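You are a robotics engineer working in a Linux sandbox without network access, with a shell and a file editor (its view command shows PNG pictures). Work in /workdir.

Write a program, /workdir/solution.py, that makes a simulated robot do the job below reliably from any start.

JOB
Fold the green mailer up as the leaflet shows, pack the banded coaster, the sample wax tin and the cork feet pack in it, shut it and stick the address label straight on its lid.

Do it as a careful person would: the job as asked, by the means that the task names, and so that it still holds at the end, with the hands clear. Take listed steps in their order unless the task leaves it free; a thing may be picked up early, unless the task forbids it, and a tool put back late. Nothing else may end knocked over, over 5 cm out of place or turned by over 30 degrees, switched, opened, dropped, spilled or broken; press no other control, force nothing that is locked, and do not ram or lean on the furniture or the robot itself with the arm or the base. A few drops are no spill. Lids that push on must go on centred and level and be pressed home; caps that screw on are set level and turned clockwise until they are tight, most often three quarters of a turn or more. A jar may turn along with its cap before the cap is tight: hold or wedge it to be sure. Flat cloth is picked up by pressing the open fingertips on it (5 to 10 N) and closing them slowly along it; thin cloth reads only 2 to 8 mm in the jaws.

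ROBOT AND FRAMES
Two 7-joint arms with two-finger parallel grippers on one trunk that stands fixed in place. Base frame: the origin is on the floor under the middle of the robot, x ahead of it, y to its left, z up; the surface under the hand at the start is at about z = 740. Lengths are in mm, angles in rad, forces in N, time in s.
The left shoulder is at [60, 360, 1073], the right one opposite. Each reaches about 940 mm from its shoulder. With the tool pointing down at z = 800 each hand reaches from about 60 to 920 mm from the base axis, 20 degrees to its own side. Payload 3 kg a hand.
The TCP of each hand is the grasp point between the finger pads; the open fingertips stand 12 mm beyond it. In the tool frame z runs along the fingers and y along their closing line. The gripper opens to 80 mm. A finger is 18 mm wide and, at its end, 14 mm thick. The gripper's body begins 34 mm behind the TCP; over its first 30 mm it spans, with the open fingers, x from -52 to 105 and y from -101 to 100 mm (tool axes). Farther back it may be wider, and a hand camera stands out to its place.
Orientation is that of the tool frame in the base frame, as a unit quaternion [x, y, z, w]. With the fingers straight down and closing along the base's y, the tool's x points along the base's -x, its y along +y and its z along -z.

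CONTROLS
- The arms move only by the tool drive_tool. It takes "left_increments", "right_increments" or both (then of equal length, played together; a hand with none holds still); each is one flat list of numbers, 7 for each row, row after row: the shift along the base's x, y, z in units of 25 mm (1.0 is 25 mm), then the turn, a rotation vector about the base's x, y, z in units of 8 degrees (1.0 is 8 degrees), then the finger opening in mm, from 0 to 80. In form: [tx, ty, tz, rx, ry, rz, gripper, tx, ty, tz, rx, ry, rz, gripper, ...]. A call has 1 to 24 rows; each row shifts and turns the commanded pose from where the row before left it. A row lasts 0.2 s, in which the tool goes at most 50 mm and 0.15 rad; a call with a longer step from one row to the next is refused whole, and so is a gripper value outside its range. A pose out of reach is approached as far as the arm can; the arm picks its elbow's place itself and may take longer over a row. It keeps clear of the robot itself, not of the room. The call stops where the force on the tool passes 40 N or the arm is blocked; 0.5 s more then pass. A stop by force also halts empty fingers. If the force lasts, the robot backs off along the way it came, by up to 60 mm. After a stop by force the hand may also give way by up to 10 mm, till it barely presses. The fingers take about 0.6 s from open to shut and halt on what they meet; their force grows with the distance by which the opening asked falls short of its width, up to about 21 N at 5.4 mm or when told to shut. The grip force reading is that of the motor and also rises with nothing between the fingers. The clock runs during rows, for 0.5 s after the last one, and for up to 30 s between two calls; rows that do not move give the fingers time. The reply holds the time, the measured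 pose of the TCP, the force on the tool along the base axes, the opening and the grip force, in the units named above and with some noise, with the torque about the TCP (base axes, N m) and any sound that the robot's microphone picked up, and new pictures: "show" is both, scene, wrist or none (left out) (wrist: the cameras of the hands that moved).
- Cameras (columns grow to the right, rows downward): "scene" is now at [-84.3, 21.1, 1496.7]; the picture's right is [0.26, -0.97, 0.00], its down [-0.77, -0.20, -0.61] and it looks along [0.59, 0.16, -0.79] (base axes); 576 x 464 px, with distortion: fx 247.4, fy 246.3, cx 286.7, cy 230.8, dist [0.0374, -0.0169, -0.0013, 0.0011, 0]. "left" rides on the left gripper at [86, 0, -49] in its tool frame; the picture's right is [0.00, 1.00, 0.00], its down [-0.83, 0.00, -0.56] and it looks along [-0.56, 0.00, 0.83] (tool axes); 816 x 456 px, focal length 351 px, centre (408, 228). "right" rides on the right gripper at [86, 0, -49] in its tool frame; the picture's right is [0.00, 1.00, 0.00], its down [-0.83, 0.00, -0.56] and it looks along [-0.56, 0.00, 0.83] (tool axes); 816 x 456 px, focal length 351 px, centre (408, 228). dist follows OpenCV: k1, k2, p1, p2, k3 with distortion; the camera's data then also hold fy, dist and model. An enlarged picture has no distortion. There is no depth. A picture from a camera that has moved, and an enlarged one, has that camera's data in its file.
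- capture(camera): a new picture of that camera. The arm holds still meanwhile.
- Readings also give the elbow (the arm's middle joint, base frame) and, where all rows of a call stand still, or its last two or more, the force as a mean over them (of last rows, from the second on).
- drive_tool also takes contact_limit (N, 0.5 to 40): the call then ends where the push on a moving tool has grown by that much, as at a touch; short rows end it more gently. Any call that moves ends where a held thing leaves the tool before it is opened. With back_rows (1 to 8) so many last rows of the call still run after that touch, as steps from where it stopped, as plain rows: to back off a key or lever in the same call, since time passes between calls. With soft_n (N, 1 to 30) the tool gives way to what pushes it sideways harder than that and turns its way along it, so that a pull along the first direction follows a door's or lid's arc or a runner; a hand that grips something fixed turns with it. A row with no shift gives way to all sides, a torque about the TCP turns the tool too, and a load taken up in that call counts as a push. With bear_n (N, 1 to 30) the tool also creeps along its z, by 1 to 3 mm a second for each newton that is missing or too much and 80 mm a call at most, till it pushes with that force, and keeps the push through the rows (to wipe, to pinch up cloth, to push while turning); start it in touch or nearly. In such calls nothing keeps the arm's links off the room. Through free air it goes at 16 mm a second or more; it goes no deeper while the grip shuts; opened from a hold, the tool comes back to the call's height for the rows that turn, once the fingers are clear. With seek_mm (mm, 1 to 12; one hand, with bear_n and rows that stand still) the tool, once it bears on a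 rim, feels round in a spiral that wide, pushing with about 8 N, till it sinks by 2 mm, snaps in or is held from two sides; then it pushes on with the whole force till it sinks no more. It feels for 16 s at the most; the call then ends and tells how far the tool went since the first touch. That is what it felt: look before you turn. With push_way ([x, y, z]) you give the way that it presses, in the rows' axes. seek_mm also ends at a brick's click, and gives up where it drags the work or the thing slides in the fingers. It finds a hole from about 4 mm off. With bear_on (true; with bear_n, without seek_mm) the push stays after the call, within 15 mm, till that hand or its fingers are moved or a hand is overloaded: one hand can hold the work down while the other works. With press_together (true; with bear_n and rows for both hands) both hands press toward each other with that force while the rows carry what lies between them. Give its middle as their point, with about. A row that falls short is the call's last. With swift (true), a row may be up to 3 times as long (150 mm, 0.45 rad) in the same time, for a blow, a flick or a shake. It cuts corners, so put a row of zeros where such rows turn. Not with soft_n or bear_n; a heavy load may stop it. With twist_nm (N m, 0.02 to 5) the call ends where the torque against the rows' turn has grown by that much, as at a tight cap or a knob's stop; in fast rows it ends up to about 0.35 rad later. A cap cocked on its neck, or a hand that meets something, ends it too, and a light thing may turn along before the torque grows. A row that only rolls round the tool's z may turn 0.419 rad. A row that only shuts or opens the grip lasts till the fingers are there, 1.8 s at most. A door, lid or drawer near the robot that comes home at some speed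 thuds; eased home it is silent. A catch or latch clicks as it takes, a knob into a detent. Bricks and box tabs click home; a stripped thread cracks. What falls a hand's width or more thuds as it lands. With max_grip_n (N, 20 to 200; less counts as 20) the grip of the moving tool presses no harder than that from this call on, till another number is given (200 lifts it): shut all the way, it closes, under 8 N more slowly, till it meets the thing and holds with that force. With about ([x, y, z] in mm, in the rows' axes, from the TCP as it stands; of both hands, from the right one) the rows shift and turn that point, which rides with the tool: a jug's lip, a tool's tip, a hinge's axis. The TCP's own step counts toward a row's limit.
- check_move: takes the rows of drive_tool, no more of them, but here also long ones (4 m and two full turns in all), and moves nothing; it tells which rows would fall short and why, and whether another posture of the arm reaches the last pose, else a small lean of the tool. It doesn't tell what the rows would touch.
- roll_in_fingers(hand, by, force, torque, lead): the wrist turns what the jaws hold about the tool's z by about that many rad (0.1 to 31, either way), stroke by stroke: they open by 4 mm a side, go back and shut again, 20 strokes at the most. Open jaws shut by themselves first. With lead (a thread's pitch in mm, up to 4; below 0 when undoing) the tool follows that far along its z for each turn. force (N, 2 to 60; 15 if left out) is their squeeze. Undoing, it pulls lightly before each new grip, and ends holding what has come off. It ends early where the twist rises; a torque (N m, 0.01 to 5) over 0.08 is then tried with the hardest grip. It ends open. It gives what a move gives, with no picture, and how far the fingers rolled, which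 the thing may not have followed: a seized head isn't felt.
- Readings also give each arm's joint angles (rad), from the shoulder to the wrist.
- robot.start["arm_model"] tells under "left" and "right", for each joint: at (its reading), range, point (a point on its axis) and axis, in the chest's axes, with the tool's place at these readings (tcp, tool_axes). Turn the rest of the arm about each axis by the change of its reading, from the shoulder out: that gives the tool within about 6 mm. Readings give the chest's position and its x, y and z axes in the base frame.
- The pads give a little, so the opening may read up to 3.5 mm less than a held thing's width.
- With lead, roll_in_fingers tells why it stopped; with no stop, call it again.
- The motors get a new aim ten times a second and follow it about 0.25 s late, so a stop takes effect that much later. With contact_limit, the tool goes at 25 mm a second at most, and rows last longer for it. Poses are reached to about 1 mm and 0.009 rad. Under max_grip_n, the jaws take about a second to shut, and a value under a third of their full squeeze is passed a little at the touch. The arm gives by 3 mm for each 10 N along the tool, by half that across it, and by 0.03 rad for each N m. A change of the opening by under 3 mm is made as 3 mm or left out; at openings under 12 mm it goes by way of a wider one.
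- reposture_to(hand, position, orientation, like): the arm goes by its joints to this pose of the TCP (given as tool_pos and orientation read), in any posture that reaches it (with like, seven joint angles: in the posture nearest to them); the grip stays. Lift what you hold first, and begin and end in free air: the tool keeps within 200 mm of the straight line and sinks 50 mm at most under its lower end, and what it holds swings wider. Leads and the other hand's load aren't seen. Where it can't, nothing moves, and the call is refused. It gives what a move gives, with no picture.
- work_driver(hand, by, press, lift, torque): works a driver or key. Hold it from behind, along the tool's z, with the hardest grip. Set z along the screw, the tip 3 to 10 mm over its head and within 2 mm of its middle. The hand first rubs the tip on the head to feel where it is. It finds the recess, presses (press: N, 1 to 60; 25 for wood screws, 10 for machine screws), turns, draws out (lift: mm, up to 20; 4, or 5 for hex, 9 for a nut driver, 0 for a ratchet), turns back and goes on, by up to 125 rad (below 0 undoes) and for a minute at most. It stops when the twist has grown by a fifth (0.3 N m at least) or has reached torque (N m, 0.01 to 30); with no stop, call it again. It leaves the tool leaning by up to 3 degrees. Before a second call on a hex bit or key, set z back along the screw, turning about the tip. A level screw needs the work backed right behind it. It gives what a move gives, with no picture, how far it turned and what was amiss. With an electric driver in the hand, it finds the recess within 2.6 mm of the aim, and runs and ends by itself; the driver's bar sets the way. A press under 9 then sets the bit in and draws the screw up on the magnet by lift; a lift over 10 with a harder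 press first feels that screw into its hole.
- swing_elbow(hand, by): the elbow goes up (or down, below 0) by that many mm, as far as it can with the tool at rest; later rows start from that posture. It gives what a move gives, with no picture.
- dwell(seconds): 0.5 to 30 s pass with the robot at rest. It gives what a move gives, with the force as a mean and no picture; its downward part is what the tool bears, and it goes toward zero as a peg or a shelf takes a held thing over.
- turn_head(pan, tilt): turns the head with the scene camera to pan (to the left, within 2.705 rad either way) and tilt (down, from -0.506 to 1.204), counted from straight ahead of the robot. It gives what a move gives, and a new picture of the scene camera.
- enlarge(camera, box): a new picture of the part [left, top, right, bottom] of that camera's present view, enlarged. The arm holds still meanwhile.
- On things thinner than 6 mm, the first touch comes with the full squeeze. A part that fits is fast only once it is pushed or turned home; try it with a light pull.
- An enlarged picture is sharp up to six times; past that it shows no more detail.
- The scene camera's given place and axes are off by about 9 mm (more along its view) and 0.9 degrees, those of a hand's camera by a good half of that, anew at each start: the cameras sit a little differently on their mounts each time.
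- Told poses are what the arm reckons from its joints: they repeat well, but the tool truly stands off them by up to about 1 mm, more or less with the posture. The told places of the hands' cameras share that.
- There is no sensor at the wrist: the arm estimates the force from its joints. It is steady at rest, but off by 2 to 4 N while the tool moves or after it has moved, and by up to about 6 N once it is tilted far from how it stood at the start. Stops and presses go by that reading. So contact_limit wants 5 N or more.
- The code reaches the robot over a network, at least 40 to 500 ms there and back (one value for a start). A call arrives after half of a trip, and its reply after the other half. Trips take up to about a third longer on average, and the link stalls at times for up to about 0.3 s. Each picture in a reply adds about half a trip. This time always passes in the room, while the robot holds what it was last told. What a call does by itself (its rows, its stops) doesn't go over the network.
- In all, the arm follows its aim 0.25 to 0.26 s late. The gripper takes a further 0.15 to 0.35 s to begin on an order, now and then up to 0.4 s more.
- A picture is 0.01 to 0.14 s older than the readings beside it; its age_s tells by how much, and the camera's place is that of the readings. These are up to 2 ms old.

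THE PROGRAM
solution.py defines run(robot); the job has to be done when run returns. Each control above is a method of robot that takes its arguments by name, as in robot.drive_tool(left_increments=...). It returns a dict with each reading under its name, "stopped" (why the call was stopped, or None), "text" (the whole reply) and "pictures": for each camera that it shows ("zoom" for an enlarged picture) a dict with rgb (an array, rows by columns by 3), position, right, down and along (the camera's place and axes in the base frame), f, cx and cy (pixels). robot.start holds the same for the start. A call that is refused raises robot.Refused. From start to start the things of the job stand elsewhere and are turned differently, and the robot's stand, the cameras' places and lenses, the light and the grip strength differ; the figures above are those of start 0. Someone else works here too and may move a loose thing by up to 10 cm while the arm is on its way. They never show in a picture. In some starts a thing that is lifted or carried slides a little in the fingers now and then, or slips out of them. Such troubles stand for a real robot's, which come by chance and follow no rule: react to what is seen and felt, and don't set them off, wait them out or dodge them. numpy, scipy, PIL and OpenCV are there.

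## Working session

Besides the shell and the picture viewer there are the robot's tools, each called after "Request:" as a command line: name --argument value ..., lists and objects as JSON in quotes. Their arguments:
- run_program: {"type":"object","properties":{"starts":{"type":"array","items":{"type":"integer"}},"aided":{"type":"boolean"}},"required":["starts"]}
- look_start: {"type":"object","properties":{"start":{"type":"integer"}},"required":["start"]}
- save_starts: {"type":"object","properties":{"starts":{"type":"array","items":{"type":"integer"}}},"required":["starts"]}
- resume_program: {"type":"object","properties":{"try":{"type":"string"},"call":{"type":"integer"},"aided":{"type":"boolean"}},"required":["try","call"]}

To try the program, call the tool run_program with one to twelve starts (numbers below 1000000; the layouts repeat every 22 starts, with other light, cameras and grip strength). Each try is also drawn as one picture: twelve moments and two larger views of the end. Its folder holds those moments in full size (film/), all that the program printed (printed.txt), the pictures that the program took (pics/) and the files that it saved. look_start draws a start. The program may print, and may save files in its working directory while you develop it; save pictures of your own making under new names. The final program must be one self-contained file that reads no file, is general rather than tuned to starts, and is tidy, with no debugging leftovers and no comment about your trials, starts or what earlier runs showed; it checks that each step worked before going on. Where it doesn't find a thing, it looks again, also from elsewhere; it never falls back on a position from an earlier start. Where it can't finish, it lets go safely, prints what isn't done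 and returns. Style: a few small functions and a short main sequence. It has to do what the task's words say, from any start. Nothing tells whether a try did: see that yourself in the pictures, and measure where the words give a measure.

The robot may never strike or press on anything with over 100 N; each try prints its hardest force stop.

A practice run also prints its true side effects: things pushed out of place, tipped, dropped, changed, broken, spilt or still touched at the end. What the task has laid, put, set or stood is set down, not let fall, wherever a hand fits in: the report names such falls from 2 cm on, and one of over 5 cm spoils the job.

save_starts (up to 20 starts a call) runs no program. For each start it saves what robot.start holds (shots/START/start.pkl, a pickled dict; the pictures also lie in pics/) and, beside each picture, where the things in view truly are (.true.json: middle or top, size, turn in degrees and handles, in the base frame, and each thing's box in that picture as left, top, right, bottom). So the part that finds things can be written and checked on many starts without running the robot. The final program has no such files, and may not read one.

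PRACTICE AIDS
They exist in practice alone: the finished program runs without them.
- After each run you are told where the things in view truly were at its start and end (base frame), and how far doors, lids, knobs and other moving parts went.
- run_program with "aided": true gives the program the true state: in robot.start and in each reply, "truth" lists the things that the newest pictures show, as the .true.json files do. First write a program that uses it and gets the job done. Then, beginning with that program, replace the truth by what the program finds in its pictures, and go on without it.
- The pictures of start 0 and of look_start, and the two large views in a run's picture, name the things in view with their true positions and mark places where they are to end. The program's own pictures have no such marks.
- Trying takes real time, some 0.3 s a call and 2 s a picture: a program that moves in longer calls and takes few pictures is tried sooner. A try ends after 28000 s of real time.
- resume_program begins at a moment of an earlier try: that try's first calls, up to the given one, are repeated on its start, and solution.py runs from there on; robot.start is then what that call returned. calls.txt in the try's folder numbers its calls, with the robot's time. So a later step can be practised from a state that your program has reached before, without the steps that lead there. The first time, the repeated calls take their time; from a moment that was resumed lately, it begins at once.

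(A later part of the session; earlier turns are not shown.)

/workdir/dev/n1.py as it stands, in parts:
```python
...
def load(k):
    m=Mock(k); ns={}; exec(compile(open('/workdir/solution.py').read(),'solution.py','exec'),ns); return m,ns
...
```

```bash
cd /workdir; cat src/truth_eyes.py src/hook.py src/w.py src/t.py; cat log.sh mock.sh; ls dev; cat dev/v1.py; cat dev/vdata.py
```

```text
class Eyes:
    def __init__(self, rig):
        self.rig = rig; self.box = None; self.locate()
    def locate(self, side=RIGHT, **angles):
        DEV.shots(self, side, angles)
        b = DEV.true_box(self.box)
        if b is not None and not (DEV.mock and self.box): self.box = b
        return self.box
    def find(self, name):
        DEV.snap('scene')
        t = DEV.things[dict(coaster='coaster stand', tin='sample wax tin', cork='cork feet pack', label='address label')[name]]
        yaw = dict(coaster=t['yaw'], tin=-90, cork=(t['yaw'] + 90) % 180 - 180, label=t['yaw'])[name]
        return Frame.flat(*t['centre'][:2], yaw)




import sys, pickle, os
from PIL import Image
np.set_printoptions(precision=1, suppress=True, linewidth=200)
class Dev:
    """stands between the program and the robot: logs, keeps truth and pictures"""
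    def __init__(s, robot):
        s.robot = robot; s.Refused = robot.Refused; s.mock = getattr(robot, 'mock', 0) is True; s.calls = 0; s.n = 0; s.things = {}; s.views = []; s.zs = 0; s.box = None
        s.log = open('log.txt', 'w', buffering=1); sys.stdout = s.log
        s.start = robot.start
        if 'time' not in s.start: s.start = dict(robot.dwell(seconds=0.5)); s.calls = 1
        s.start = dict(s.start, arm_model=robot.start.get('arm_model') or ARM_MODEL); s.r = s.start; s.note(s.start)
    def note(s, r):
        s.n += 1
        if 'time' in r: s.r = r
        for x in r.get('truth') or []: s.things[x['name'].replace('green mailer ', '')] = dict(x, t=s.n)
    def where(s):
        f = sys._getframe(2); out = []
        while f and f.f_code.co_name not in ('run', '_run', 'main'):
            if 'self' not in f.f_locals and 's' not in f.f_locals and f.f_code.co_name not in ('attempt', '<lambda>', 'work'): out.append((f.f_code.co_name, f.f_lineno - f.f_code.co_firstlineno))
            f = f.f_back
        return out
    def __getattr__(s, name):
        def call(**kw):
            w = s.where(); tag = '/'.join(n for n, _ in w[::-1][:2]) + (':%d' % w[::-1][:2][-1][1] if w else '')
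            if s.mock: s.robot.tag = tag
            try: r = getattr(s.robot, name)(**kw)
            except s.Refused as e: print('REFUSED', tag, name, str(e)[:120], np.round(kw.get('like', 0), 2).tolist()); raise
            s.calls += 1; s.note(r)
            if name in ('drive_tool', 'reposture_to'):
                extra = [l[:170] for l in r['text'].split('\n') if l and not l.startswith(('time', 'left_', 'right_', 'chest', 'head', 'left joints', 'right joints', 'stops so', 'truth'))]
                if extra: print('#%d NOTE' % s.calls, tag, extra)
                if not s.mock:
                    k = s.calls; watch = name == 'drive_tool' and (r['stopped'] or any(n in WATCH for n, _ in w))
                    if watch: s.snap('scene')
                    print('%s%d' % ('#' if watch else '~', k), tag, s.line(watch), '\t', r['left_joint angles'], r['right_joint angles'])
                    if watch and (r['stopped'] or any(n in ZOOM or '%s:%d' % (n, l) in ZOOM for n, l in w)): s.zoom(tag)
            return r
        return call
    def line(s, truth=True):
        r = s.r; M = s.box.turn if s.box else np.eye(3); out = ''
        if truth:
            t = s.things.get('green mailer', {})
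            out = '| ' + s.angles() + ' | %s %s %s%s' % ([int(x) for x in t.get('centre', [])], t.get('yaw'), t.get('tilt'), '' if t.get('t') == s.n else '?')
        return out + ''.join(' %s %s %s' % (h[0].upper(), (M.T @ r[h + '_contact_force']).round().astype(int), r[h + '_grip_width']) for h in HAND.values())
    def angles(s):
        T = s.things
        for w, k in (('back wall', 'left back ear'), ('back wall', 'right back ear'), ('front wall', 'left front ear'), ('front wall', 'right front ear')):
            e = T.get(k)
            if e and e['t'] == s.n and T.get(w, {}).get('t') != s.n and T['green mailer']['tilt'] < 2:
                a = vec(*e['axis']); a *= np.sign(a[2]); a = rot(UP, -T['green mailer']['yaw']) @ a; T[w] = dict(now=np.degrees(np.arctan2(a[2], a[1] * (1 if 'back' in w else -1))), t=s.n)
        return ' '.join(''.join(w[0] for w in k.split()).upper() + '=%.0f' % v['now'] for k, v in sorted(T.items()) if 'now' in v and v['t'] == s.n and abs(v['now']) > 1.5)
    def snap(s, cam, box=None):
        r = s.robot.enlarge(camera=cam, box=box) if box else s.robot.capture(camera=cam); s.calls += 1; s.note(r)
        if cam == 'scene' and not box: s.scene = r['pictures'][cam]
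        return r['pictures']['zoom' if box else cam]
    def window(s, half):
        p = s.scene; d = vec(*s.things['green mailer']['centre']) + (30, 0, 50) - p['position']; z = d @ p['along']
        x, y = p['cx'] + p['f'] * (d @ p['right']) / z, p['cy'] + p['f'] * (d @ p['down']) / z
        return [int(x - half * 1.24), int(y - half), int(x + half * 1.24), int(y + half)]
    def zoom(s, name):
        im = s.snap('scene', s.window(75))['rgb'].copy(); s.zs += 1; cv2.putText(im, name, (5, 22), 0, 0.6, (255, 255, 0), 2); Image.fromarray(im).save('z%02d.png' % s.zs)
    def shots(s, eyes, side, angles):
        if s.mock: return
        w = s.where(); k = s.calls; n0 = s.n; pics = {}
        for h in HAND.values():
            if s.r[h + '_tool_pos'][2] < 1000: pics[h] = s.snap(h)
        s.snap('scene'); text = s.line(); pics['zoom'] = s.snap('scene', s.window(80)); s.fresh = n0
        print('@%d' % k, '/'.join(n for n, _ in w[::-1][:2]), text)
        s.views.append(dict(call=k, where=w, side=side, angles=angles, r={a: b for a, b in s.r.items() if a not in ('pictures', 'truth', 'text')}, things={a: b for a, b in s.things.items() if b['t'] > n0},
            pics={a: dict(b, rgb=cv2.imencode('.png', b['rgb'])[1]) for a, b in pics.items()}))
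        pickle.dump(s.views, open('views.pkl', 'wb'))
    def true_box(s, prior):
        T = {k: v for k, v in s.things.items() if s.mock or v['t'] > s.fresh}; A = []; B = []; t = T.get('green mailer'); yaw = t['yaw'] if t else None
        if t and t['tilt'] < 3: A.append((0, 0)); B.append(t['centre'][:2])
        for k, a in {'left outer wall': (-103.2, 0), 'right outer wall': (103.2, 0), 'front wall': (0, -63.8), 'back wall': (0, 63.8)}.items():
            if 'pivot' in T.get(k, {}): A.append(a); B.append(T[k]['pivot'][:2])
        if len(A) < 2 and yaw is None or not A: print('NO BOX'); return None
        A = np.array(A, float); B = np.array(B, float); a = A - A.mean(0); b = B - B.mean(0)
        if len(A) > 1:
            y = np.degrees(np.arctan2((a[:, 0] * b[:, 1] - a[:, 1] * b[:, 0]).sum(), (a * b).sum())); yaw = y if yaw is None else np.clip(y, yaw - 0.5, yaw + 0.5)
        s.box = Frame.flat(*(B.mean(0) - rot(UP, yaw)[:2, :2] @ A.mean(0)), yaw)
        return s.box
_run = run
def run(robot):
    global DEV
    DEV = Dev(robot)
    try: (main if 'main' in globals() else _run)(DEV)
    except Snag as e:
        print('SNAG', e)
        if not DEV.mock: DEV.snap('scene'); print(DEV.line()); DEV.zoom('snag')
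WATCH = ZOOM = ()
ARM_MODEL={'left': {'at': [0.02251, -0.51714, -0.01833, 2.57995, -0.01012, 1.07896, 0.01187], 'range': [[-2.86234, 2.86234], [-1.72788, 1.72788], [-2.86234, 2.86234], [0.10472, 3.03687], [-2.86234, 2.86234], [-0.57596, 3.12414], [-3.64774, 2.07694]], 'point': [[60.0, 360.0, 0.0], [60.0, 360.0, 0.0], [-96.2, 363.5, 274.7], [-24.5, 363.4, 315.5], [352.9, 359.9, 206.8], [352.9, 359.9, 206.8], [440.9, 358.9, 99.7]], 'axis': [[0.0, 0.0, -1.0], [0.0225, 0.9997, 0.0], [0.4942, -0.0111, -0.8693], [0.0066, 0.9999, -0.009], [-0.8813, 0.0101, 0.4724], [0.0113, 0.9999, -0.0001], [0.0001, 0.0001, 1.0]], 'slides': [False, False, False, False, False, False, False], 'tcp': [440.9, 358.9, -0.3], 'tool_axes': [[-1.0, -0.0005, 0.0001], [-0.0005, 1.0, -0.0001], [-0.0001, -0.0001, -1.0]]}, 'right': {'at': [0.40823, 0.44733, 0.08133, 1.41564, -0.03665, 1.28002, 0.49236], 'range': [[-2.86234, 2.86234], [-1.72788, 1.72788], [-2.86234, 2.86234], [0.10472, 3.03687], [-2.86234, 2.86234], [-0.57596, 3.12414], [-3.64774, 2.07694]], 'point': [[60.0, -360.0, 0.0], [60.0, -360.0, 0.0], [185.4, -305.7, 284.9], [250.8, -270.1, 249.3], [597.3, -87.8, 218.3], [597.3, -87.8, 218.3], [674.9, -46.2, 111.3]], 'axis': [[0.0, 0.0, 1.0], [-0.3971, 0.9178, 0.0], [0.397, 0.1717, 0.9016], [-0.4629, 0.8857, 0.0351], [0.8444, 0.4527, -0.2866], [-0.4725, 0.8813, 0.0], [0.0, 0.0, -1.0]], 'slides': [False, False, False, False, False, False, False], 'tcp': [674.9, -46.2, 11.3], 'tool_axes': [[-1.0, 0.0002, 0.0], [0.0002, 1.0, 0.0], [0.0, 0.0, -1.0]]}}
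WATCH=('lock_wall','roll_wall','stand_walls','pack_coaster','pack_flat','crease_wing','crease_tuck','shut_lid','lay_label','crease_ear','lift_flap')
def rest(rig,eyes,k):
    for step, *details in STEPS[k:]: step(rig, eyes, *details)
def main(robot):
    rig=Rig(robot)
    rest(rig,Eyes(rig),6)
#!/bin/bash
# log.sh [n-th last runs] [width] [pattern]
for d in $(ls -d /workdir/runs/* | tail -${1:-1}); do echo $d; grep -v '^~' $d/log.txt | cut -f1 | grep -E "${3:-.}" | sed -E 's/prepare_side/prep/g; s/raise_walls/rw/g; s/first_wall/w1/g; s/second_wall/w2/g; s/crease_/c_/g' | cut -c1-${2:-200}; done
#!/bin/bash
python3 /workdir/dev/mock.py ${1:-all} $2 | sed -E 's/prepare_side/prep/g; s/raise_walls/rw/g; s/first_wall/w1/g; s/second_wall/w2/g; s/crease_/c_/g' | grep -v '^$'
arm.py
cal.py
data.py
e1.py
e2.py
e3.py
e4.py
e5.py
e6.py
f1.py
f2.py
f3.py
f4.py
f5.py
g1.py
g2.py
g3.py
geo.py
h1.py
h2.py
i1.py
i2.py
i3.py
i4.py
i5.py
i6.py
i7.py
i8.py
j1.py
j2.py
j3.py
k0.py
k1.py
k2.py
k3.py
k4.py
k5.py
k6.py
k7.py
k8.py
k9.py
kin.py
l2.sh
last.sh
lay.py
lb.py
ld.py
lib0.py
lib1.py
m1.py
m2.py
m3.py
m4.py
m5.py
m6.py
m7.py
mk.sh
mock.py
n1.py
n2.py
n3.py
n4.py
pk.py
pl.py
plan.py
rect.py
sheet.py
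st.py
survey.py
t1.py
t2.py
things.py
v1.py
v2.py
v3.py
v4.py
v5.py
v6.py
v7.py
v8.py
vdata.py
vs.py
from n3 import *
import time,sys
np.set_printoptions(precision=1,suppress=True,linewidth=200)
exec(open('/workdir/src/a_base.py').read()); exec(open('/workdir/src/b_model.py').read())
def true_box(T):
    A=[];B=[];t=T.get('green mailer'); yaw=t['yaw'] if t else None
    if t and t['tilt']<3: A.append((0,0)); B.append(t['centre'][:2])
    for k,a in {'left outer wall':(-103.2,0),'right outer wall':(103.2,0),'front wall':(0,-63.8),'back wall':(0,63.8),'lid':(0,131.7),'tuck flap':(0,256.1),'left inner wall':(-177.2,0),'right inner wall':(177.2,0)}.items():
        if 'pivot' in T.get(k,{}) and T[k]['pivot'][2]<743: A.append(a); B.append(T[k]['pivot'][:2])
    A=np.array(A,float); B=np.array(B,float); a=A-A.mean(0); b=B-B.mean(0)
    if len(A)>1:
        y=np.degrees(np.arctan2((a[:,0]*b[:,1]-a[:,1]*b[:,0]).sum(),(a*b).sum())); yaw=y if yaw is None else np.clip(y,yaw-0.5,yaw+0.5)
    return Frame.flat(*(B.mean(0)-rot(UP,yaw)[:2,:2]@A.mean(0)),yaw)
def err(b,t): return np.r_[t.local(b.origin)[:2],b.yaw-t.yaw]
def draw(p,view,faces,e=None):
    im=p['rgb'].copy()
    for f in filter(view.shows,faces): cv2.polylines(im,[np.int32(view.project(f)*8)],True,(255,255,0),1,cv2.LINE_AA,3)
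    if e is not None:
        for x in e[1]: cv2.circle(im,(int(x[0]*8),int(x[1]*8)),14,(255,0,255),-1,cv2.LINE_AA,3)
    return im
def calib(k,tags=('A','B','C'),hands=('left','right')):
    E={c:np.zeros(6) for c in ('scene','left','right')}; flat={c:0 for c in CREASES}
    P=[get(k,'zm')]+[get(k,t,h) for h in hands for t in tags]; Vs=[View(p,p['cam'],E) for p in P]
    shape=lambda place: mailer_faces(place,flat); v=Vs[0]
    b,s=search(v,v.green,[(1,mailer_faces(Frame(np.zeros(3),np.eye(3)),flat))],Frame.flat(480,40,-90),range(-45,46,5),200,340,5,60)
    b0=b=fit_mailer(Vs[:1],b,flat)[0]; v=Vs[1]
    b,s2=search(v,v.green,[(1,mailer_faces(Frame(np.zeros(3),np.eye(3)),flat))],b,(-2,0,2),50,340,3,60)
    b=fit_mailer(Vs[1:],b,flat)[0]
    # carry the scene camera over
    d=Vs[0].local(b.origin); d0=Vs[0].local(b0.origin); a=d[:2]/d[2]-d0[:2]/d0[2]; E['scene']=np.r_[0,0,0,np.degrees([-a[1],a[0]]),0]
    return E,Vs,P,b,b0,flat,s,s2
if __name__=='__main__':
  for k in SURVEY:
    t0=time.time(); T=true_box(SURVEY[k]['things']); E,Vs,P,b,b0,flat,s,s2=calib(k)
    b2,ang,doubt,edges,m=fit_mailer(Vs,b,flat,True)
    print(k,'%.2f %.2f'%(s,s2),err(b0,T),err(b,T),err(b2,T),[len(e[0]) for e in edges],'%.2f'%np.median(abs(m)),*E.values(),'%.1f'%(time.time()-t0))
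    if k==int(sys.argv[1]): sheet([draw(p,v,mailer_faces(b2,ang),e) for p,v,e in zip(P,Vs,edges)][1:]+[],2,900)
import pickle,glob,numpy as np,cv2
from PIL import Image
def views(pat):
    out=[]
    for f in sorted(glob.glob('/workdir/runs/%s/views.pkl'%pat)):
        for x in pickle.load(open(f,'rb')): x['run']=f.split('/')[3]; out.append(x)
    return out
def dec(p): return dict(p,rgb=cv2.imdecode(p['rgb'],1))
def sheet(ims,cols,w,name='/workdir/pics/sheet.png',texts=None):
    h=int(w*ims[0].shape[0]/ims[0].shape[1]); T=[]
    for i,im in enumerate(ims):
        s=min(w/im.shape[1],h/im.shape[0]); t=np.zeros((h,w,3),np.uint8); r=cv2.resize(im,None,fx=s,fy=s,interpolation=cv2.INTER_AREA if s<1 else cv2.INTER_LINEAR)[:h,:w]; t[:r.shape[0],:r.shape[1]]=r
        if texts: cv2.putText(t,texts[i],(4,14),0,0.45,(255,255,0),1)
        T.append(t)
    T+=[T[0]*0]*(-len(T)%cols); Image.fromarray(np.vstack([np.hstack(T[i:i+cols]) for i in range(0,len(T),cols)])).save(name)
```

```bash
cd /workdir; cat dev/v6.py; cat dev/v4.py; cat dev/mock.py | head -150; ls runs | tail -5; ls runs/109*
```

```text
from v1 import *
TH=dict(coaster=('coaster stand','banded coaster',8,45),tin=('sample wax tin',)*2+(16,0),cork=('cork feet pack',)*2+(8,90),label=('address label',)*2+(75,45))
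for k in SURVEY:
    E,Vs,P,b,b0,flat,s,s2=calib(k); fit_mailer(Vs,b,flat,True); T=SURVEY[k]['things']; out=[]; t0=time.time()
    for n,(tn,tag,h,sw) in TH.items():
        t=T[tn]; F=Frame.flat(*t['centre'][:2],t['yaw']+90*(n=='cork'))
        def e(pl): d=err(pl,F); d[2]=0 if n=='tin' else (d[2]+90)%180-90; return '%4.1f %4.1f %4.1f'%tuple(d)
        p=get(k,'zr' if n=='label' else 'zl'); pl,s=spot(View(p,'scene',E),n,Frame.flat(540,-300 if n=='label' else 330,-90).moved((0,0,h)),380,sw)
        v=View(p,'scene',E); q=dict(p,rgb=p['rgb'].copy()); m=cv2.dilate(v.silhouette([F.at(f) for f in block(*dict(tin=(46,46),cork=(40,74),coaster=(64,100),label=(80,120))[n],*[dict(label=38,coaster=50).get(n,9)]*2)]),np.ones((9,9)))>0; q['rgb'][m]=np.median(p['rgb'][v.wood],0)
        s0=spot(View(q,'scene',E),n,Frame.flat(540,-300 if n=='label' else 330,-90).moved((0,0,h)),380,sw)[1]
        p=get(k,tag); pl2,s2=spot(View(p,p['cam'],E),n,pl.moved((30,-40,0)),130,sw)
        out.append('%s %.2f(%.2f)/%s %.2f'%(e(pl),s,s0,e(pl2),s2))
    print('%2d'%k,' | '.join(out),'%.1f'%(time.time()-t0))
from v1 import *
NAME={k:(('','right ','left ')[k[1]]+dict(front='front wall',back='back wall',lid='lid',tuck='tuck flap',front_ear='front ear',back_ear='back ear',outer='outer wall',top='wall top',inner='inner wall',wing='lid wing')[k[0]]) for k in CREASES}
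def misfit(view,faces,box):
    mask=view.silhouette(faces); s=view.focus/view.local(box.origin)[2]; k=np.ones((2*int(4*s)+1,)*2,np.uint8)
    green=cv2.morphologyEx(view.green.astype(np.uint8),cv2.MORPH_OPEN,np.ones((3,3)))
    n,lab=cv2.connectedComponents(green); mine=np.isin(lab,lab[(mask>0)&(green>0)])
    wood=cv2.morphologyEx(view.wood.astype(np.uint8),cv2.MORPH_OPEN,k)
    return int((mine&(cv2.dilate(mask,k)==0)).sum()/s/s),int((wood&cv2.erode(mask,k)).sum()/s/s)
if __name__=='__main__':
  for k,V in ((1,views('102_start1')[:4]+views('105_*')[1:3]+views('106_*')[1:]+views('107_*')[1:2]+views('109_*')[1:]),(9,views('102_start9')[:6])):
    E,Vs,P,b,b0,flat,s,s2=calib(k); fit_mailer(Vs,b,flat,True); A=dict(flat); ims=[]; rng=np.random.default_rng(0)
    for x in V:
        for n,a in x['angles'].items(): A[part(n,x['side'])]=a
        P=[dec(x['pics'][c]) for c in ('zoom','left','right') if c in x['pics']]; Vs=[View(p,c,E) for p,c in zip(P,['scene']+[c for c in ('left','right') if c in x['pics']])]
        T=true_box(x['things']); g=Frame.flat(*(T.origin[:2]+rng.normal(0,5,2)),T.yaw+rng.normal(0,1.5)); t0=time.time()
        b,ang,doubt,edges,m=fit_mailer(Vs,g,A); F=mailer_faces(b,ang)
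        print(x['run'][:3],x['call'],x['where'][0][0][:9] if x['where'] else '',err(b,T),doubt[:3],[len(e[0]) for e in edges],'%.2f'%np.median(abs(m)),misfit(Vs[0],F,b),' '.join('%s=%.0f(%s)'%(''.join(w[0] for w in NAME[c].split()).upper(),ang[c],'%.0f'%x['things'][NAME[c]]['now'] if NAME[c] in x['things'] else '') for c,d in zip(CREASES,doubt[3:]) if A[c] and d<1.2))
        ims.append(draw(P[0],Vs[0],F,edges[0]))
    if k==1: sheet(ims[1:21],4,470)
"""dry run: python3 dev/mock.py layouts [file]; reports reach, arm gaps and clutter"""
import sys,io,os,numpy as np,contextlib,traceback
sys.path.insert(0,'/workdir/dev')
from arm import *
from data import SURVEY
def rz(d): return Rot.from_euler('z',d,degrees=True).as_matrix()
def solid(t,tent=False):
    a,b,c=t['size']; z0,z1=t['foot_top_z']
    g=np.array([(x,y,z) for x in np.linspace(-a/2,a/2,int(a/12)+2) for y in np.linspace(-b/2,b/2,int(b/12)+2) for z in np.linspace(0,z1-z0,int((z1-z0)/12)+2)])
    if tent: g=g[abs(abs(g[:,1])-(b/2)*(1-g[:,2]/c))<7]
    else: g=g[(abs(g[:,0])>a/2-1)|(abs(g[:,1])>b/2-1)|(g[:,2]>z1-z0-1)]
    return g@rz(t['yaw']).T+np.array([*t['centre'][:2],z0])
def parts(w):
    return {'f+':(-9,9,w/2,w/2+14,-10,12),'f-':(-9,9,-w/2-14,-w/2,-10,12),'F+':(-10,10,w/2,w/2+24,-36,-10),'F-':(-10,10,-w/2-24,-w/2,-36,-10),
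       'body':(-23,23,-101,101,-60,-35),'Body':(-31,31,-101,101,-103,-60),'block':(-53,-30,-17,17,-86,-47),'cam':(30,110,-15,15,-88,-49)}
for _m in MOD.values(): _m['rng']=_m['rng']+[0.08,-0.08]
def mn(h,p,R,q,n=12):
    q=np.array(q,float); m=MOD[h]
    for it in range(n):
        P,A,t,T=fk(h,q); e=np.r_[(p-t)/300,Rot.from_matrix(R@T.T).as_rotvec()]
        if np.linalg.norm(e)<1e-4: break
        J=np.vstack([np.cross(A,t-P).T/300,A.T]); d=J.T@np.linalg.solve(J@J.T+1e-4*np.eye(6),e)
        out=(q+d<m['rng'][:,0])|(q+d>m['rng'][:,1])
        if out.any(): J[:,out]=0; d=J.T@np.linalg.solve(J@J.T+1e-3*np.eye(6),e)
        q=np.clip(q+d*min(1,0.3/max(1e-9,abs(d).max())),*m['rng'].T)
    return q,np.linalg.norm(e)*300
class Refused(Exception): pass
class Mock:
    Refused=Refused; mock=True
    def __init__(s,k):
        S=SURVEY[k]; s.k=k; s.T={n:dict(t,name=n) for n,t in S['things'].items()}; s.st=S['start']; s.tag='start'; s.bad={}; s.t=0; s.n=0
        s.q={h:np.array(s.st[h+'_joint angles']) for h in MOD}; s.cmd={h:fk(h,s.q[h])[2:] for h in MOD}; s.w={h:80. for h in MOD}
        T=s.T; s.C={'leaf':solid(T['mailer leaflet'],True),'feed':solid(T['label feeder']),'stand':solid(T['coaster stand']),'coas':solid(dict(T['coaster stand'],size=[14,96,99],foot_top_z=[740,839])),
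          'tin':solid(T['sample wax tin']),'cork':solid(T['cork feet pack']),'label':solid(T['address label'])}
        s.start=dict(s.reply(),arm_model=AM)
    def reply(s,**kw):
        r={'stopped':None,'text':'','time':s.t,'chest position':[0,0,1073],'chest axes':np.eye(3).tolist(),'truth':list(s.T.values()),'head pan, tilt':[0,0.9],'pictures':{},**kw}; s.n+=1
        for h,q in s.q.items():
            P,A,t,T=fk(h,q); r.update({h+'_tool_pos':t.tolist(),h+'_orientation':Rot.from_matrix(T).as_quat().tolist(),h+'_contact_force':[0,0,0],h+'_moment':[0,0,0],h+'_grip_width':s.width(h),h+'_grasp_force':0,h+'_joint angles':q.round(3).tolist()})
        return r
    def width(s,h):
        f=sys._getframe()
        while f:
            L=f.f_locals
            if h=='left' and s.w[h]==0 and f.f_code.co_filename=='solution.py' and 'name' in L and 'width' in L:
                s.C.pop(L['name'][:4],None); return L['width']-1
            f=f.f_back
        return 71.1 if s.w[h]==70 else max(s.w[h],2.5)
    def flag(s,kind,v):
        k=(s.tag,kind); s.bad[k]=min(s.bad.get(k,1e9),v)
    def check(s,hands):
        g=gap(s.q['left'],s.q['right'])[0]
        if g[0]<5: s.flag('gap:'+g[1]+'/'+g[2],g[0])
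        for h in hands:
            q=s.q[h]; P,A,t,T=fk(h,q); K=caps(h,q); m=np.minimum(q-MOD[h]['rng'][:,0],MOD[h]['rng'][:,1]-q)
            if m.min()<0.03 and s.driving: s.flag(h[0]+':j%d'%(m.argmin()+1),m.min())
            sv=np.linalg.svd(np.vstack([np.cross(A,t-P).T/300,A.T]))[1][-1]
            if sv<0.13 and s.driving: s.flag(h[0]+':sing',sv)
            B=np.array(list(parts(s.w[h]).values()),float); names=list(parts(0))
            low=min(min(a[2],b[2])-r for n,(a,b,r) in K.items() if n not in('body','cam','fing','base'))
            low=min(low,min((t+T@[x,y,z])[2] for b in B[4:] for x in b[:2] for y in b[2:4] for z in b[4:]))
            own=min((segd(*K[a][:2],*K[b][:2])-K[a][2]-K[b][2],a+'/'+b) for a in ('base','sh','upper') for b in ('wrist','l6','l7','body','cam'))
            if own[0]<5: s.flag(h[0]+':own '+own[1],own[0])
            if low<745: s.flag(h[0]+':table',low-740)
            for n,X in s.C.items():
                if np.linalg.norm(X.mean(0)-t)>650: continue
                L=(X-t)@T; d=np.maximum(B[:,None,::2]-L,L-B[:,None,1::2]); d=(np.linalg.norm(np.maximum(d,0),axis=2)+np.minimum(d.max(2),0)).min(1); best=(d.min(),names[d.argmin()])
                for c in ('elbow','fore','bulge','wrist','l6','l7'):
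                    a,b,r=K[c]; u=np.clip((X-a)@(b-a)/((b-a)@(b-a)),0,1)[:,None]; best=min(best,(np.linalg.norm(X-a-u*(b-a),axis=1).min()-r,c))
                if best[0]<10 and not (best[1][0] in 'fF' and best[1]!='fore' and ('pick' in s.tag or 'take_label' in s.tag)): s.flag(h[0]+':'+n+'/'+best[1],best[0])
    def drive_tool(s,left_increments=None,right_increments=None,**kw):
        s.driving=True; R={h:np.reshape(x,(-1,7)) for h,x in (('left',left_increments),('right',right_increments)) if x}; n=max(map(len,R.values())); assert n<=24
        for i in range(n):
            for h,rows in R.items():
                r=rows[i]; p,Q=s.cmd[h]; assert np.linalg.norm(r[:3])<=2.001 and np.linalg.norm(r[3:6])*np.radians(8)<=0.1501 and 0<=r[6]<=80
                s.cmd[h]=p+25*r[:3],Rot.from_rotvec(np.radians(8*r[3:6])).as_matrix()@Q; s.w[h]=r[6]
                s.q[h],e=mn(h,*s.cmd[h],s.q[h])
                if e>2: s.flag(h[0]+':MISS',-e)
            if any(abs(rows[i][:6]).max()>0 for rows in R.values()) and (i%2 or i==n-1): s.check(R)
        s.t+=0.2*n+0.5
        return s.reply(**({'heard':'click, click'} if 'bear_n' in kw else {}))
    def reposture_to(s,hand,position,orientation,like):
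        s.driving=False; R=Rot.from_quat(orientation).as_matrix(); q,e=mn(hand,np.array(position),R,like,40); q0=s.q[hand]; p0=fk(hand,q0)[2]; p=np.array(position)
        if e>2: raise Refused('no posture')
        for u in np.linspace(0,1,12)[1:]:
            s.q[hand]=q0+(q-q0)*u; t=fk(hand,s.q[hand])[2]; (t[2]>min(p[2],p0[2])-60 and s.check([hand])); a=np.clip((t-p0)@(p-p0)/max(1,(p-p0)@(p-p0)),0,1); off=np.linalg.norm(t-p0-a*(p-p0))
            if off>300: s.flag(hand[0]+':swing',-off)
            if t[2]<min(p[2],p0[2])-150 and s.n>4: s.flag(hand[0]+':sink',t[2]-min(p[2],p0[2]))
        s.cmd[hand]=p,R; s.t+=3; return s.reply()
    def dwell(s,seconds): s.t+=seconds; return s.reply()
    def turn_head(s,pan,tilt): return s.capture('scene')
    def pic(s): return dict(rgb=np.zeros((8,8,3),np.uint8),position=np.array([0,0,1500.]),right=np.array([0,-1,0.]),down=np.array([-1,0,0.]),along=np.array([0,0,-1.]),f=250,cx=200,cy=200)
    def capture(s,camera): return s.reply(pictures={camera:s.pic()})
    def enlarge(s,camera,box): return s.reply(pictures={'zoom':s.pic()})
def one(k,src,verbose):
    os.makedirs('/tmp/mock%d'%k,exist_ok=True); os.chdir('/tmp/mock%d'%k)
    m=Mock(k); ns={}; out=sys.stdout; err=''
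    try: exec(compile(src,'solution.py','exec'),ns); ns['run'](m)
    except Exception: err=traceback.format_exc()[-900:]
    sys.stdout.flush(); sys.stdout=out; by={}
    for (tag,kind),v in m.bad.items(): by.setdefault(tag,[]).append('%s %.*f'%(kind,2*(':j' in kind or 'sing' in kind),v))
    return 'L%d [%s t=%d n=%d] '%(k,m.tag,m.t,m.n)+'; '.join('%s> %s'%(t,', '.join(v)) for t,v in by.items())+('\n'+err if err else '')+('\n'+''.join(l.split('\t')[0].rstrip()[:150]+'\n' for l in open('log.txt') if l[0]!='#') if verbose else '')
if __name__=='__main__':
    import multiprocessing as mp
    ks=list(SURVEY) if sys.argv[1]=='all' else [int(x) for x in sys.argv[1].split(',')]; src=open('/workdir/solution.py').read()
    with mp.Pool(2) as P:
        for r in P.starmap(one,[(k,src,len(sys.argv)>2) for k in ks]): print(r)
105_start1
106_start1
107_start1
108_start1
109_start1
calls.txt
film
film.png
log.txt
pics
printed.txt
solution.py
views.pkl
z01.png
z02.png
z03.png
```

```bash
cd /workdir; cat dev/survey.py | head -70; cat dev/n3.py | head -30; cat dev/data.py; python3 - <<'E'
import pickle,glob
for f in sorted(glob.glob('/workdir/shots/*/start.pkl')):
    s=pickle.load(open(f,'rb'))
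    print(f.split('/')[-2],{c:(p['rgb'].shape[:2],round(p['f']),'dist' in p, [k for k in p if k not in('rgb','position','right','down','along','f','cx','cy')]) for c,p in s['pictures'].items()})
E
```

```text
def main(g):
    g.strict=False; data=[]
    def shot(tag,cam,box=None):
        p=g.snap(cam,box=box); data.append(dict(p,tag=tag,cam=cam,pose=g.pose(cam) if cam!='scene' else None,rgb=cv2.imencode('.png',p['rgb'])[1]))
    g.note(g.robot.dwell(seconds=0.5))
    g.home(-1,(V(300,600,1120),frame(DN,(-1,0.3,0)))); g.home(1,(V(300,-600,1120),frame(DN,(-1,-0.3,0))))
    for pan in (0.55,-0.55,0.05):
        g.note(g.robot.turn_head(pan=pan,tilt=0.92)); shot('pan%g'%pan,'scene')
        if pan!=0.05: shot('zpan%g'%pan,'scene',[164,110,412,310])
    b=true_box(g)
    shot('zl','scene',[40,110,288,310]); shot('zm','scene',[164,110,412,310]); shot('zr','scene',[288,110,536,310])
    for S in (1,-1):
        h=b.on(S)
        g.home(S,h.pose((70,-20,210),DN,FRONT,80)); g.go({S:[(None,None,80)]}); shot('A',HAND[S])
        g.go({S:[h.pose((90,60,190),DN,OUT)]}); shot('B',HAND[S])
        g.go({S:[h.pose((60,-20,130),(0.15,-0.25,-1),(1,-1,0))]}); shot('C',HAND[S])
        for n in (('address label',) if S==1 else ('banded coaster','sample wax tin','cork feet pack')):
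            c=V(*g.things[n]['centre']); p=g.pose(HAND[S])[0]
            g.go({S:[(V(p[0],p[1],970),),(V(c[0]-20,c[1],max(c[2]+130,900)),frame(DN,(-1,0,0)))]}); shot(n,HAND[S])
        g.home(S,(V(300,-600*S,1120),frame(DN,(-1,-0.3*S,0))))
    pickle.dump(dict(views=data,things=g.things,start={k:v for k,v in g.robot.start.items() if k!='pictures'}),open('survey.pkl','wb'))
    print(sorted(k for k,v in g.things.items() if 'now' not in v))
from vdata import *
from data import SURVEY
def get(k,tag,cam=None): return [dec(v) for v in SURVEY[k]['views'] if v['tag']==tag and cam in (None,v['cam'])][0]
if __name__=='__main__':
    print([(v['tag'],v['cam']) for v in SURVEY[0]['views']])
    sheet([get(k,'pan0.05')['rgb'][90:350] for k in SURVEY],3,640,texts=[str(k) for k in SURVEY])
    sheet([get(k,t,c)['rgb'] for k in (0,3,6,10) for t,c in (('A','left'),('B','left'),('C','right'),('address label','right'),('banded coaster','left'),('sample wax tin','left'),('cork feet pack','left'),('A','right'))],6,320,'/workdir/pics/a.png')
    print({k:v for k,v in get(0,'pan0.05').items() if k!='rgb'})
import pickle,glob,numpy as np,cv2
SURVEY={}
for f in glob.glob('/workdir/runs/06[56]_start*/survey.pkl'):
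    SURVEY[int(f.split('start')[1].split('/')[0])%22]=pickle.load(open(f,'rb'))
SURVEY=dict(sorted(SURVEY.items()))
0 {'scene': ((464, 576), 247, True, ['fy', 'dist', 'model', 'age_s']), 'right': ((456, 816), 351, False, ['age_s']), 'left': ((456, 816), 351, False, ['age_s'])}
1 {'scene': ((464, 576), 266, True, ['fy', 'dist', 'model', 'age_s']), 'right': ((456, 816), 351, False, ['age_s']), 'left': ((456, 816), 351, False, ['age_s'])}
10 {'scene': ((464, 576), 298, True, ['fy', 'dist', 'model', 'age_s']), 'right': ((456, 816), 351, False, ['age_s']), 'left': ((456, 816), 351, False, ['age_s'])}
11 {'scene': ((464, 576), 257, True, ['fy', 'dist', 'model', 'age_s']), 'right': ((456, 816), 351, False, ['age_s']), 'left': ((456, 816), 351, False, ['age_s'])}
2 {'scene': ((464, 576), 246, True, ['fy', 'dist', 'model', 'age_s']), 'right': ((456, 816), 351, False, ['age_s']), 'left': ((456, 816), 351, False, ['age_s'])}
3 {'scene': ((464, 576), 250, True, ['fy', 'dist', 'model', 'age_s']), 'right': ((456, 816), 351, False, ['age_s']), 'left': ((456, 816), 351, False, ['age_s'])}
4 {'scene': ((464, 576), 279, True, ['fy', 'dist', 'model', 'age_s']), 'right': ((456, 816), 351, False, ['age_s']), 'left': ((456, 816), 351, False, ['age_s'])}
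5 {'scene': ((464, 576), 278, True, ['fy', 'dist', 'model', 'age_s']), 'right': ((456, 816), 351, False, ['age_s']), 'left': ((456, 816), 351, False, ['age_s'])}
6 {'scene': ((464, 576), 288, True, ['fy', 'dist', 'model', 'age_s']), 'right': ((456, 816), 351, False, ['age_s']), 'left': ((456, 816), 351, False, ['age_s'])}
7 {'scene': ((464, 576), 300, True, ['fy', 'dist', 'model', 'age_s']), 'right': ((456, 816), 351, False, ['age_s']), 'left': ((456, 816), 351, False, ['age_s'])}
8 {'scene': ((464, 576), 276, True, ['fy', 'dist', 'model', 'age_s']), 'right': ((456, 816), 351, False, ['age_s']), 'left': ((456, 816), 351, False, ['age_s'])}
9 {'scene': ((464, 576), 297, True, ['fy', 'dist', 'model', 'age_s']), 'right': ((456, 816), 351, False, ['age_s']), 'left': ((456, 816), 351, False, ['age_s'])}
```

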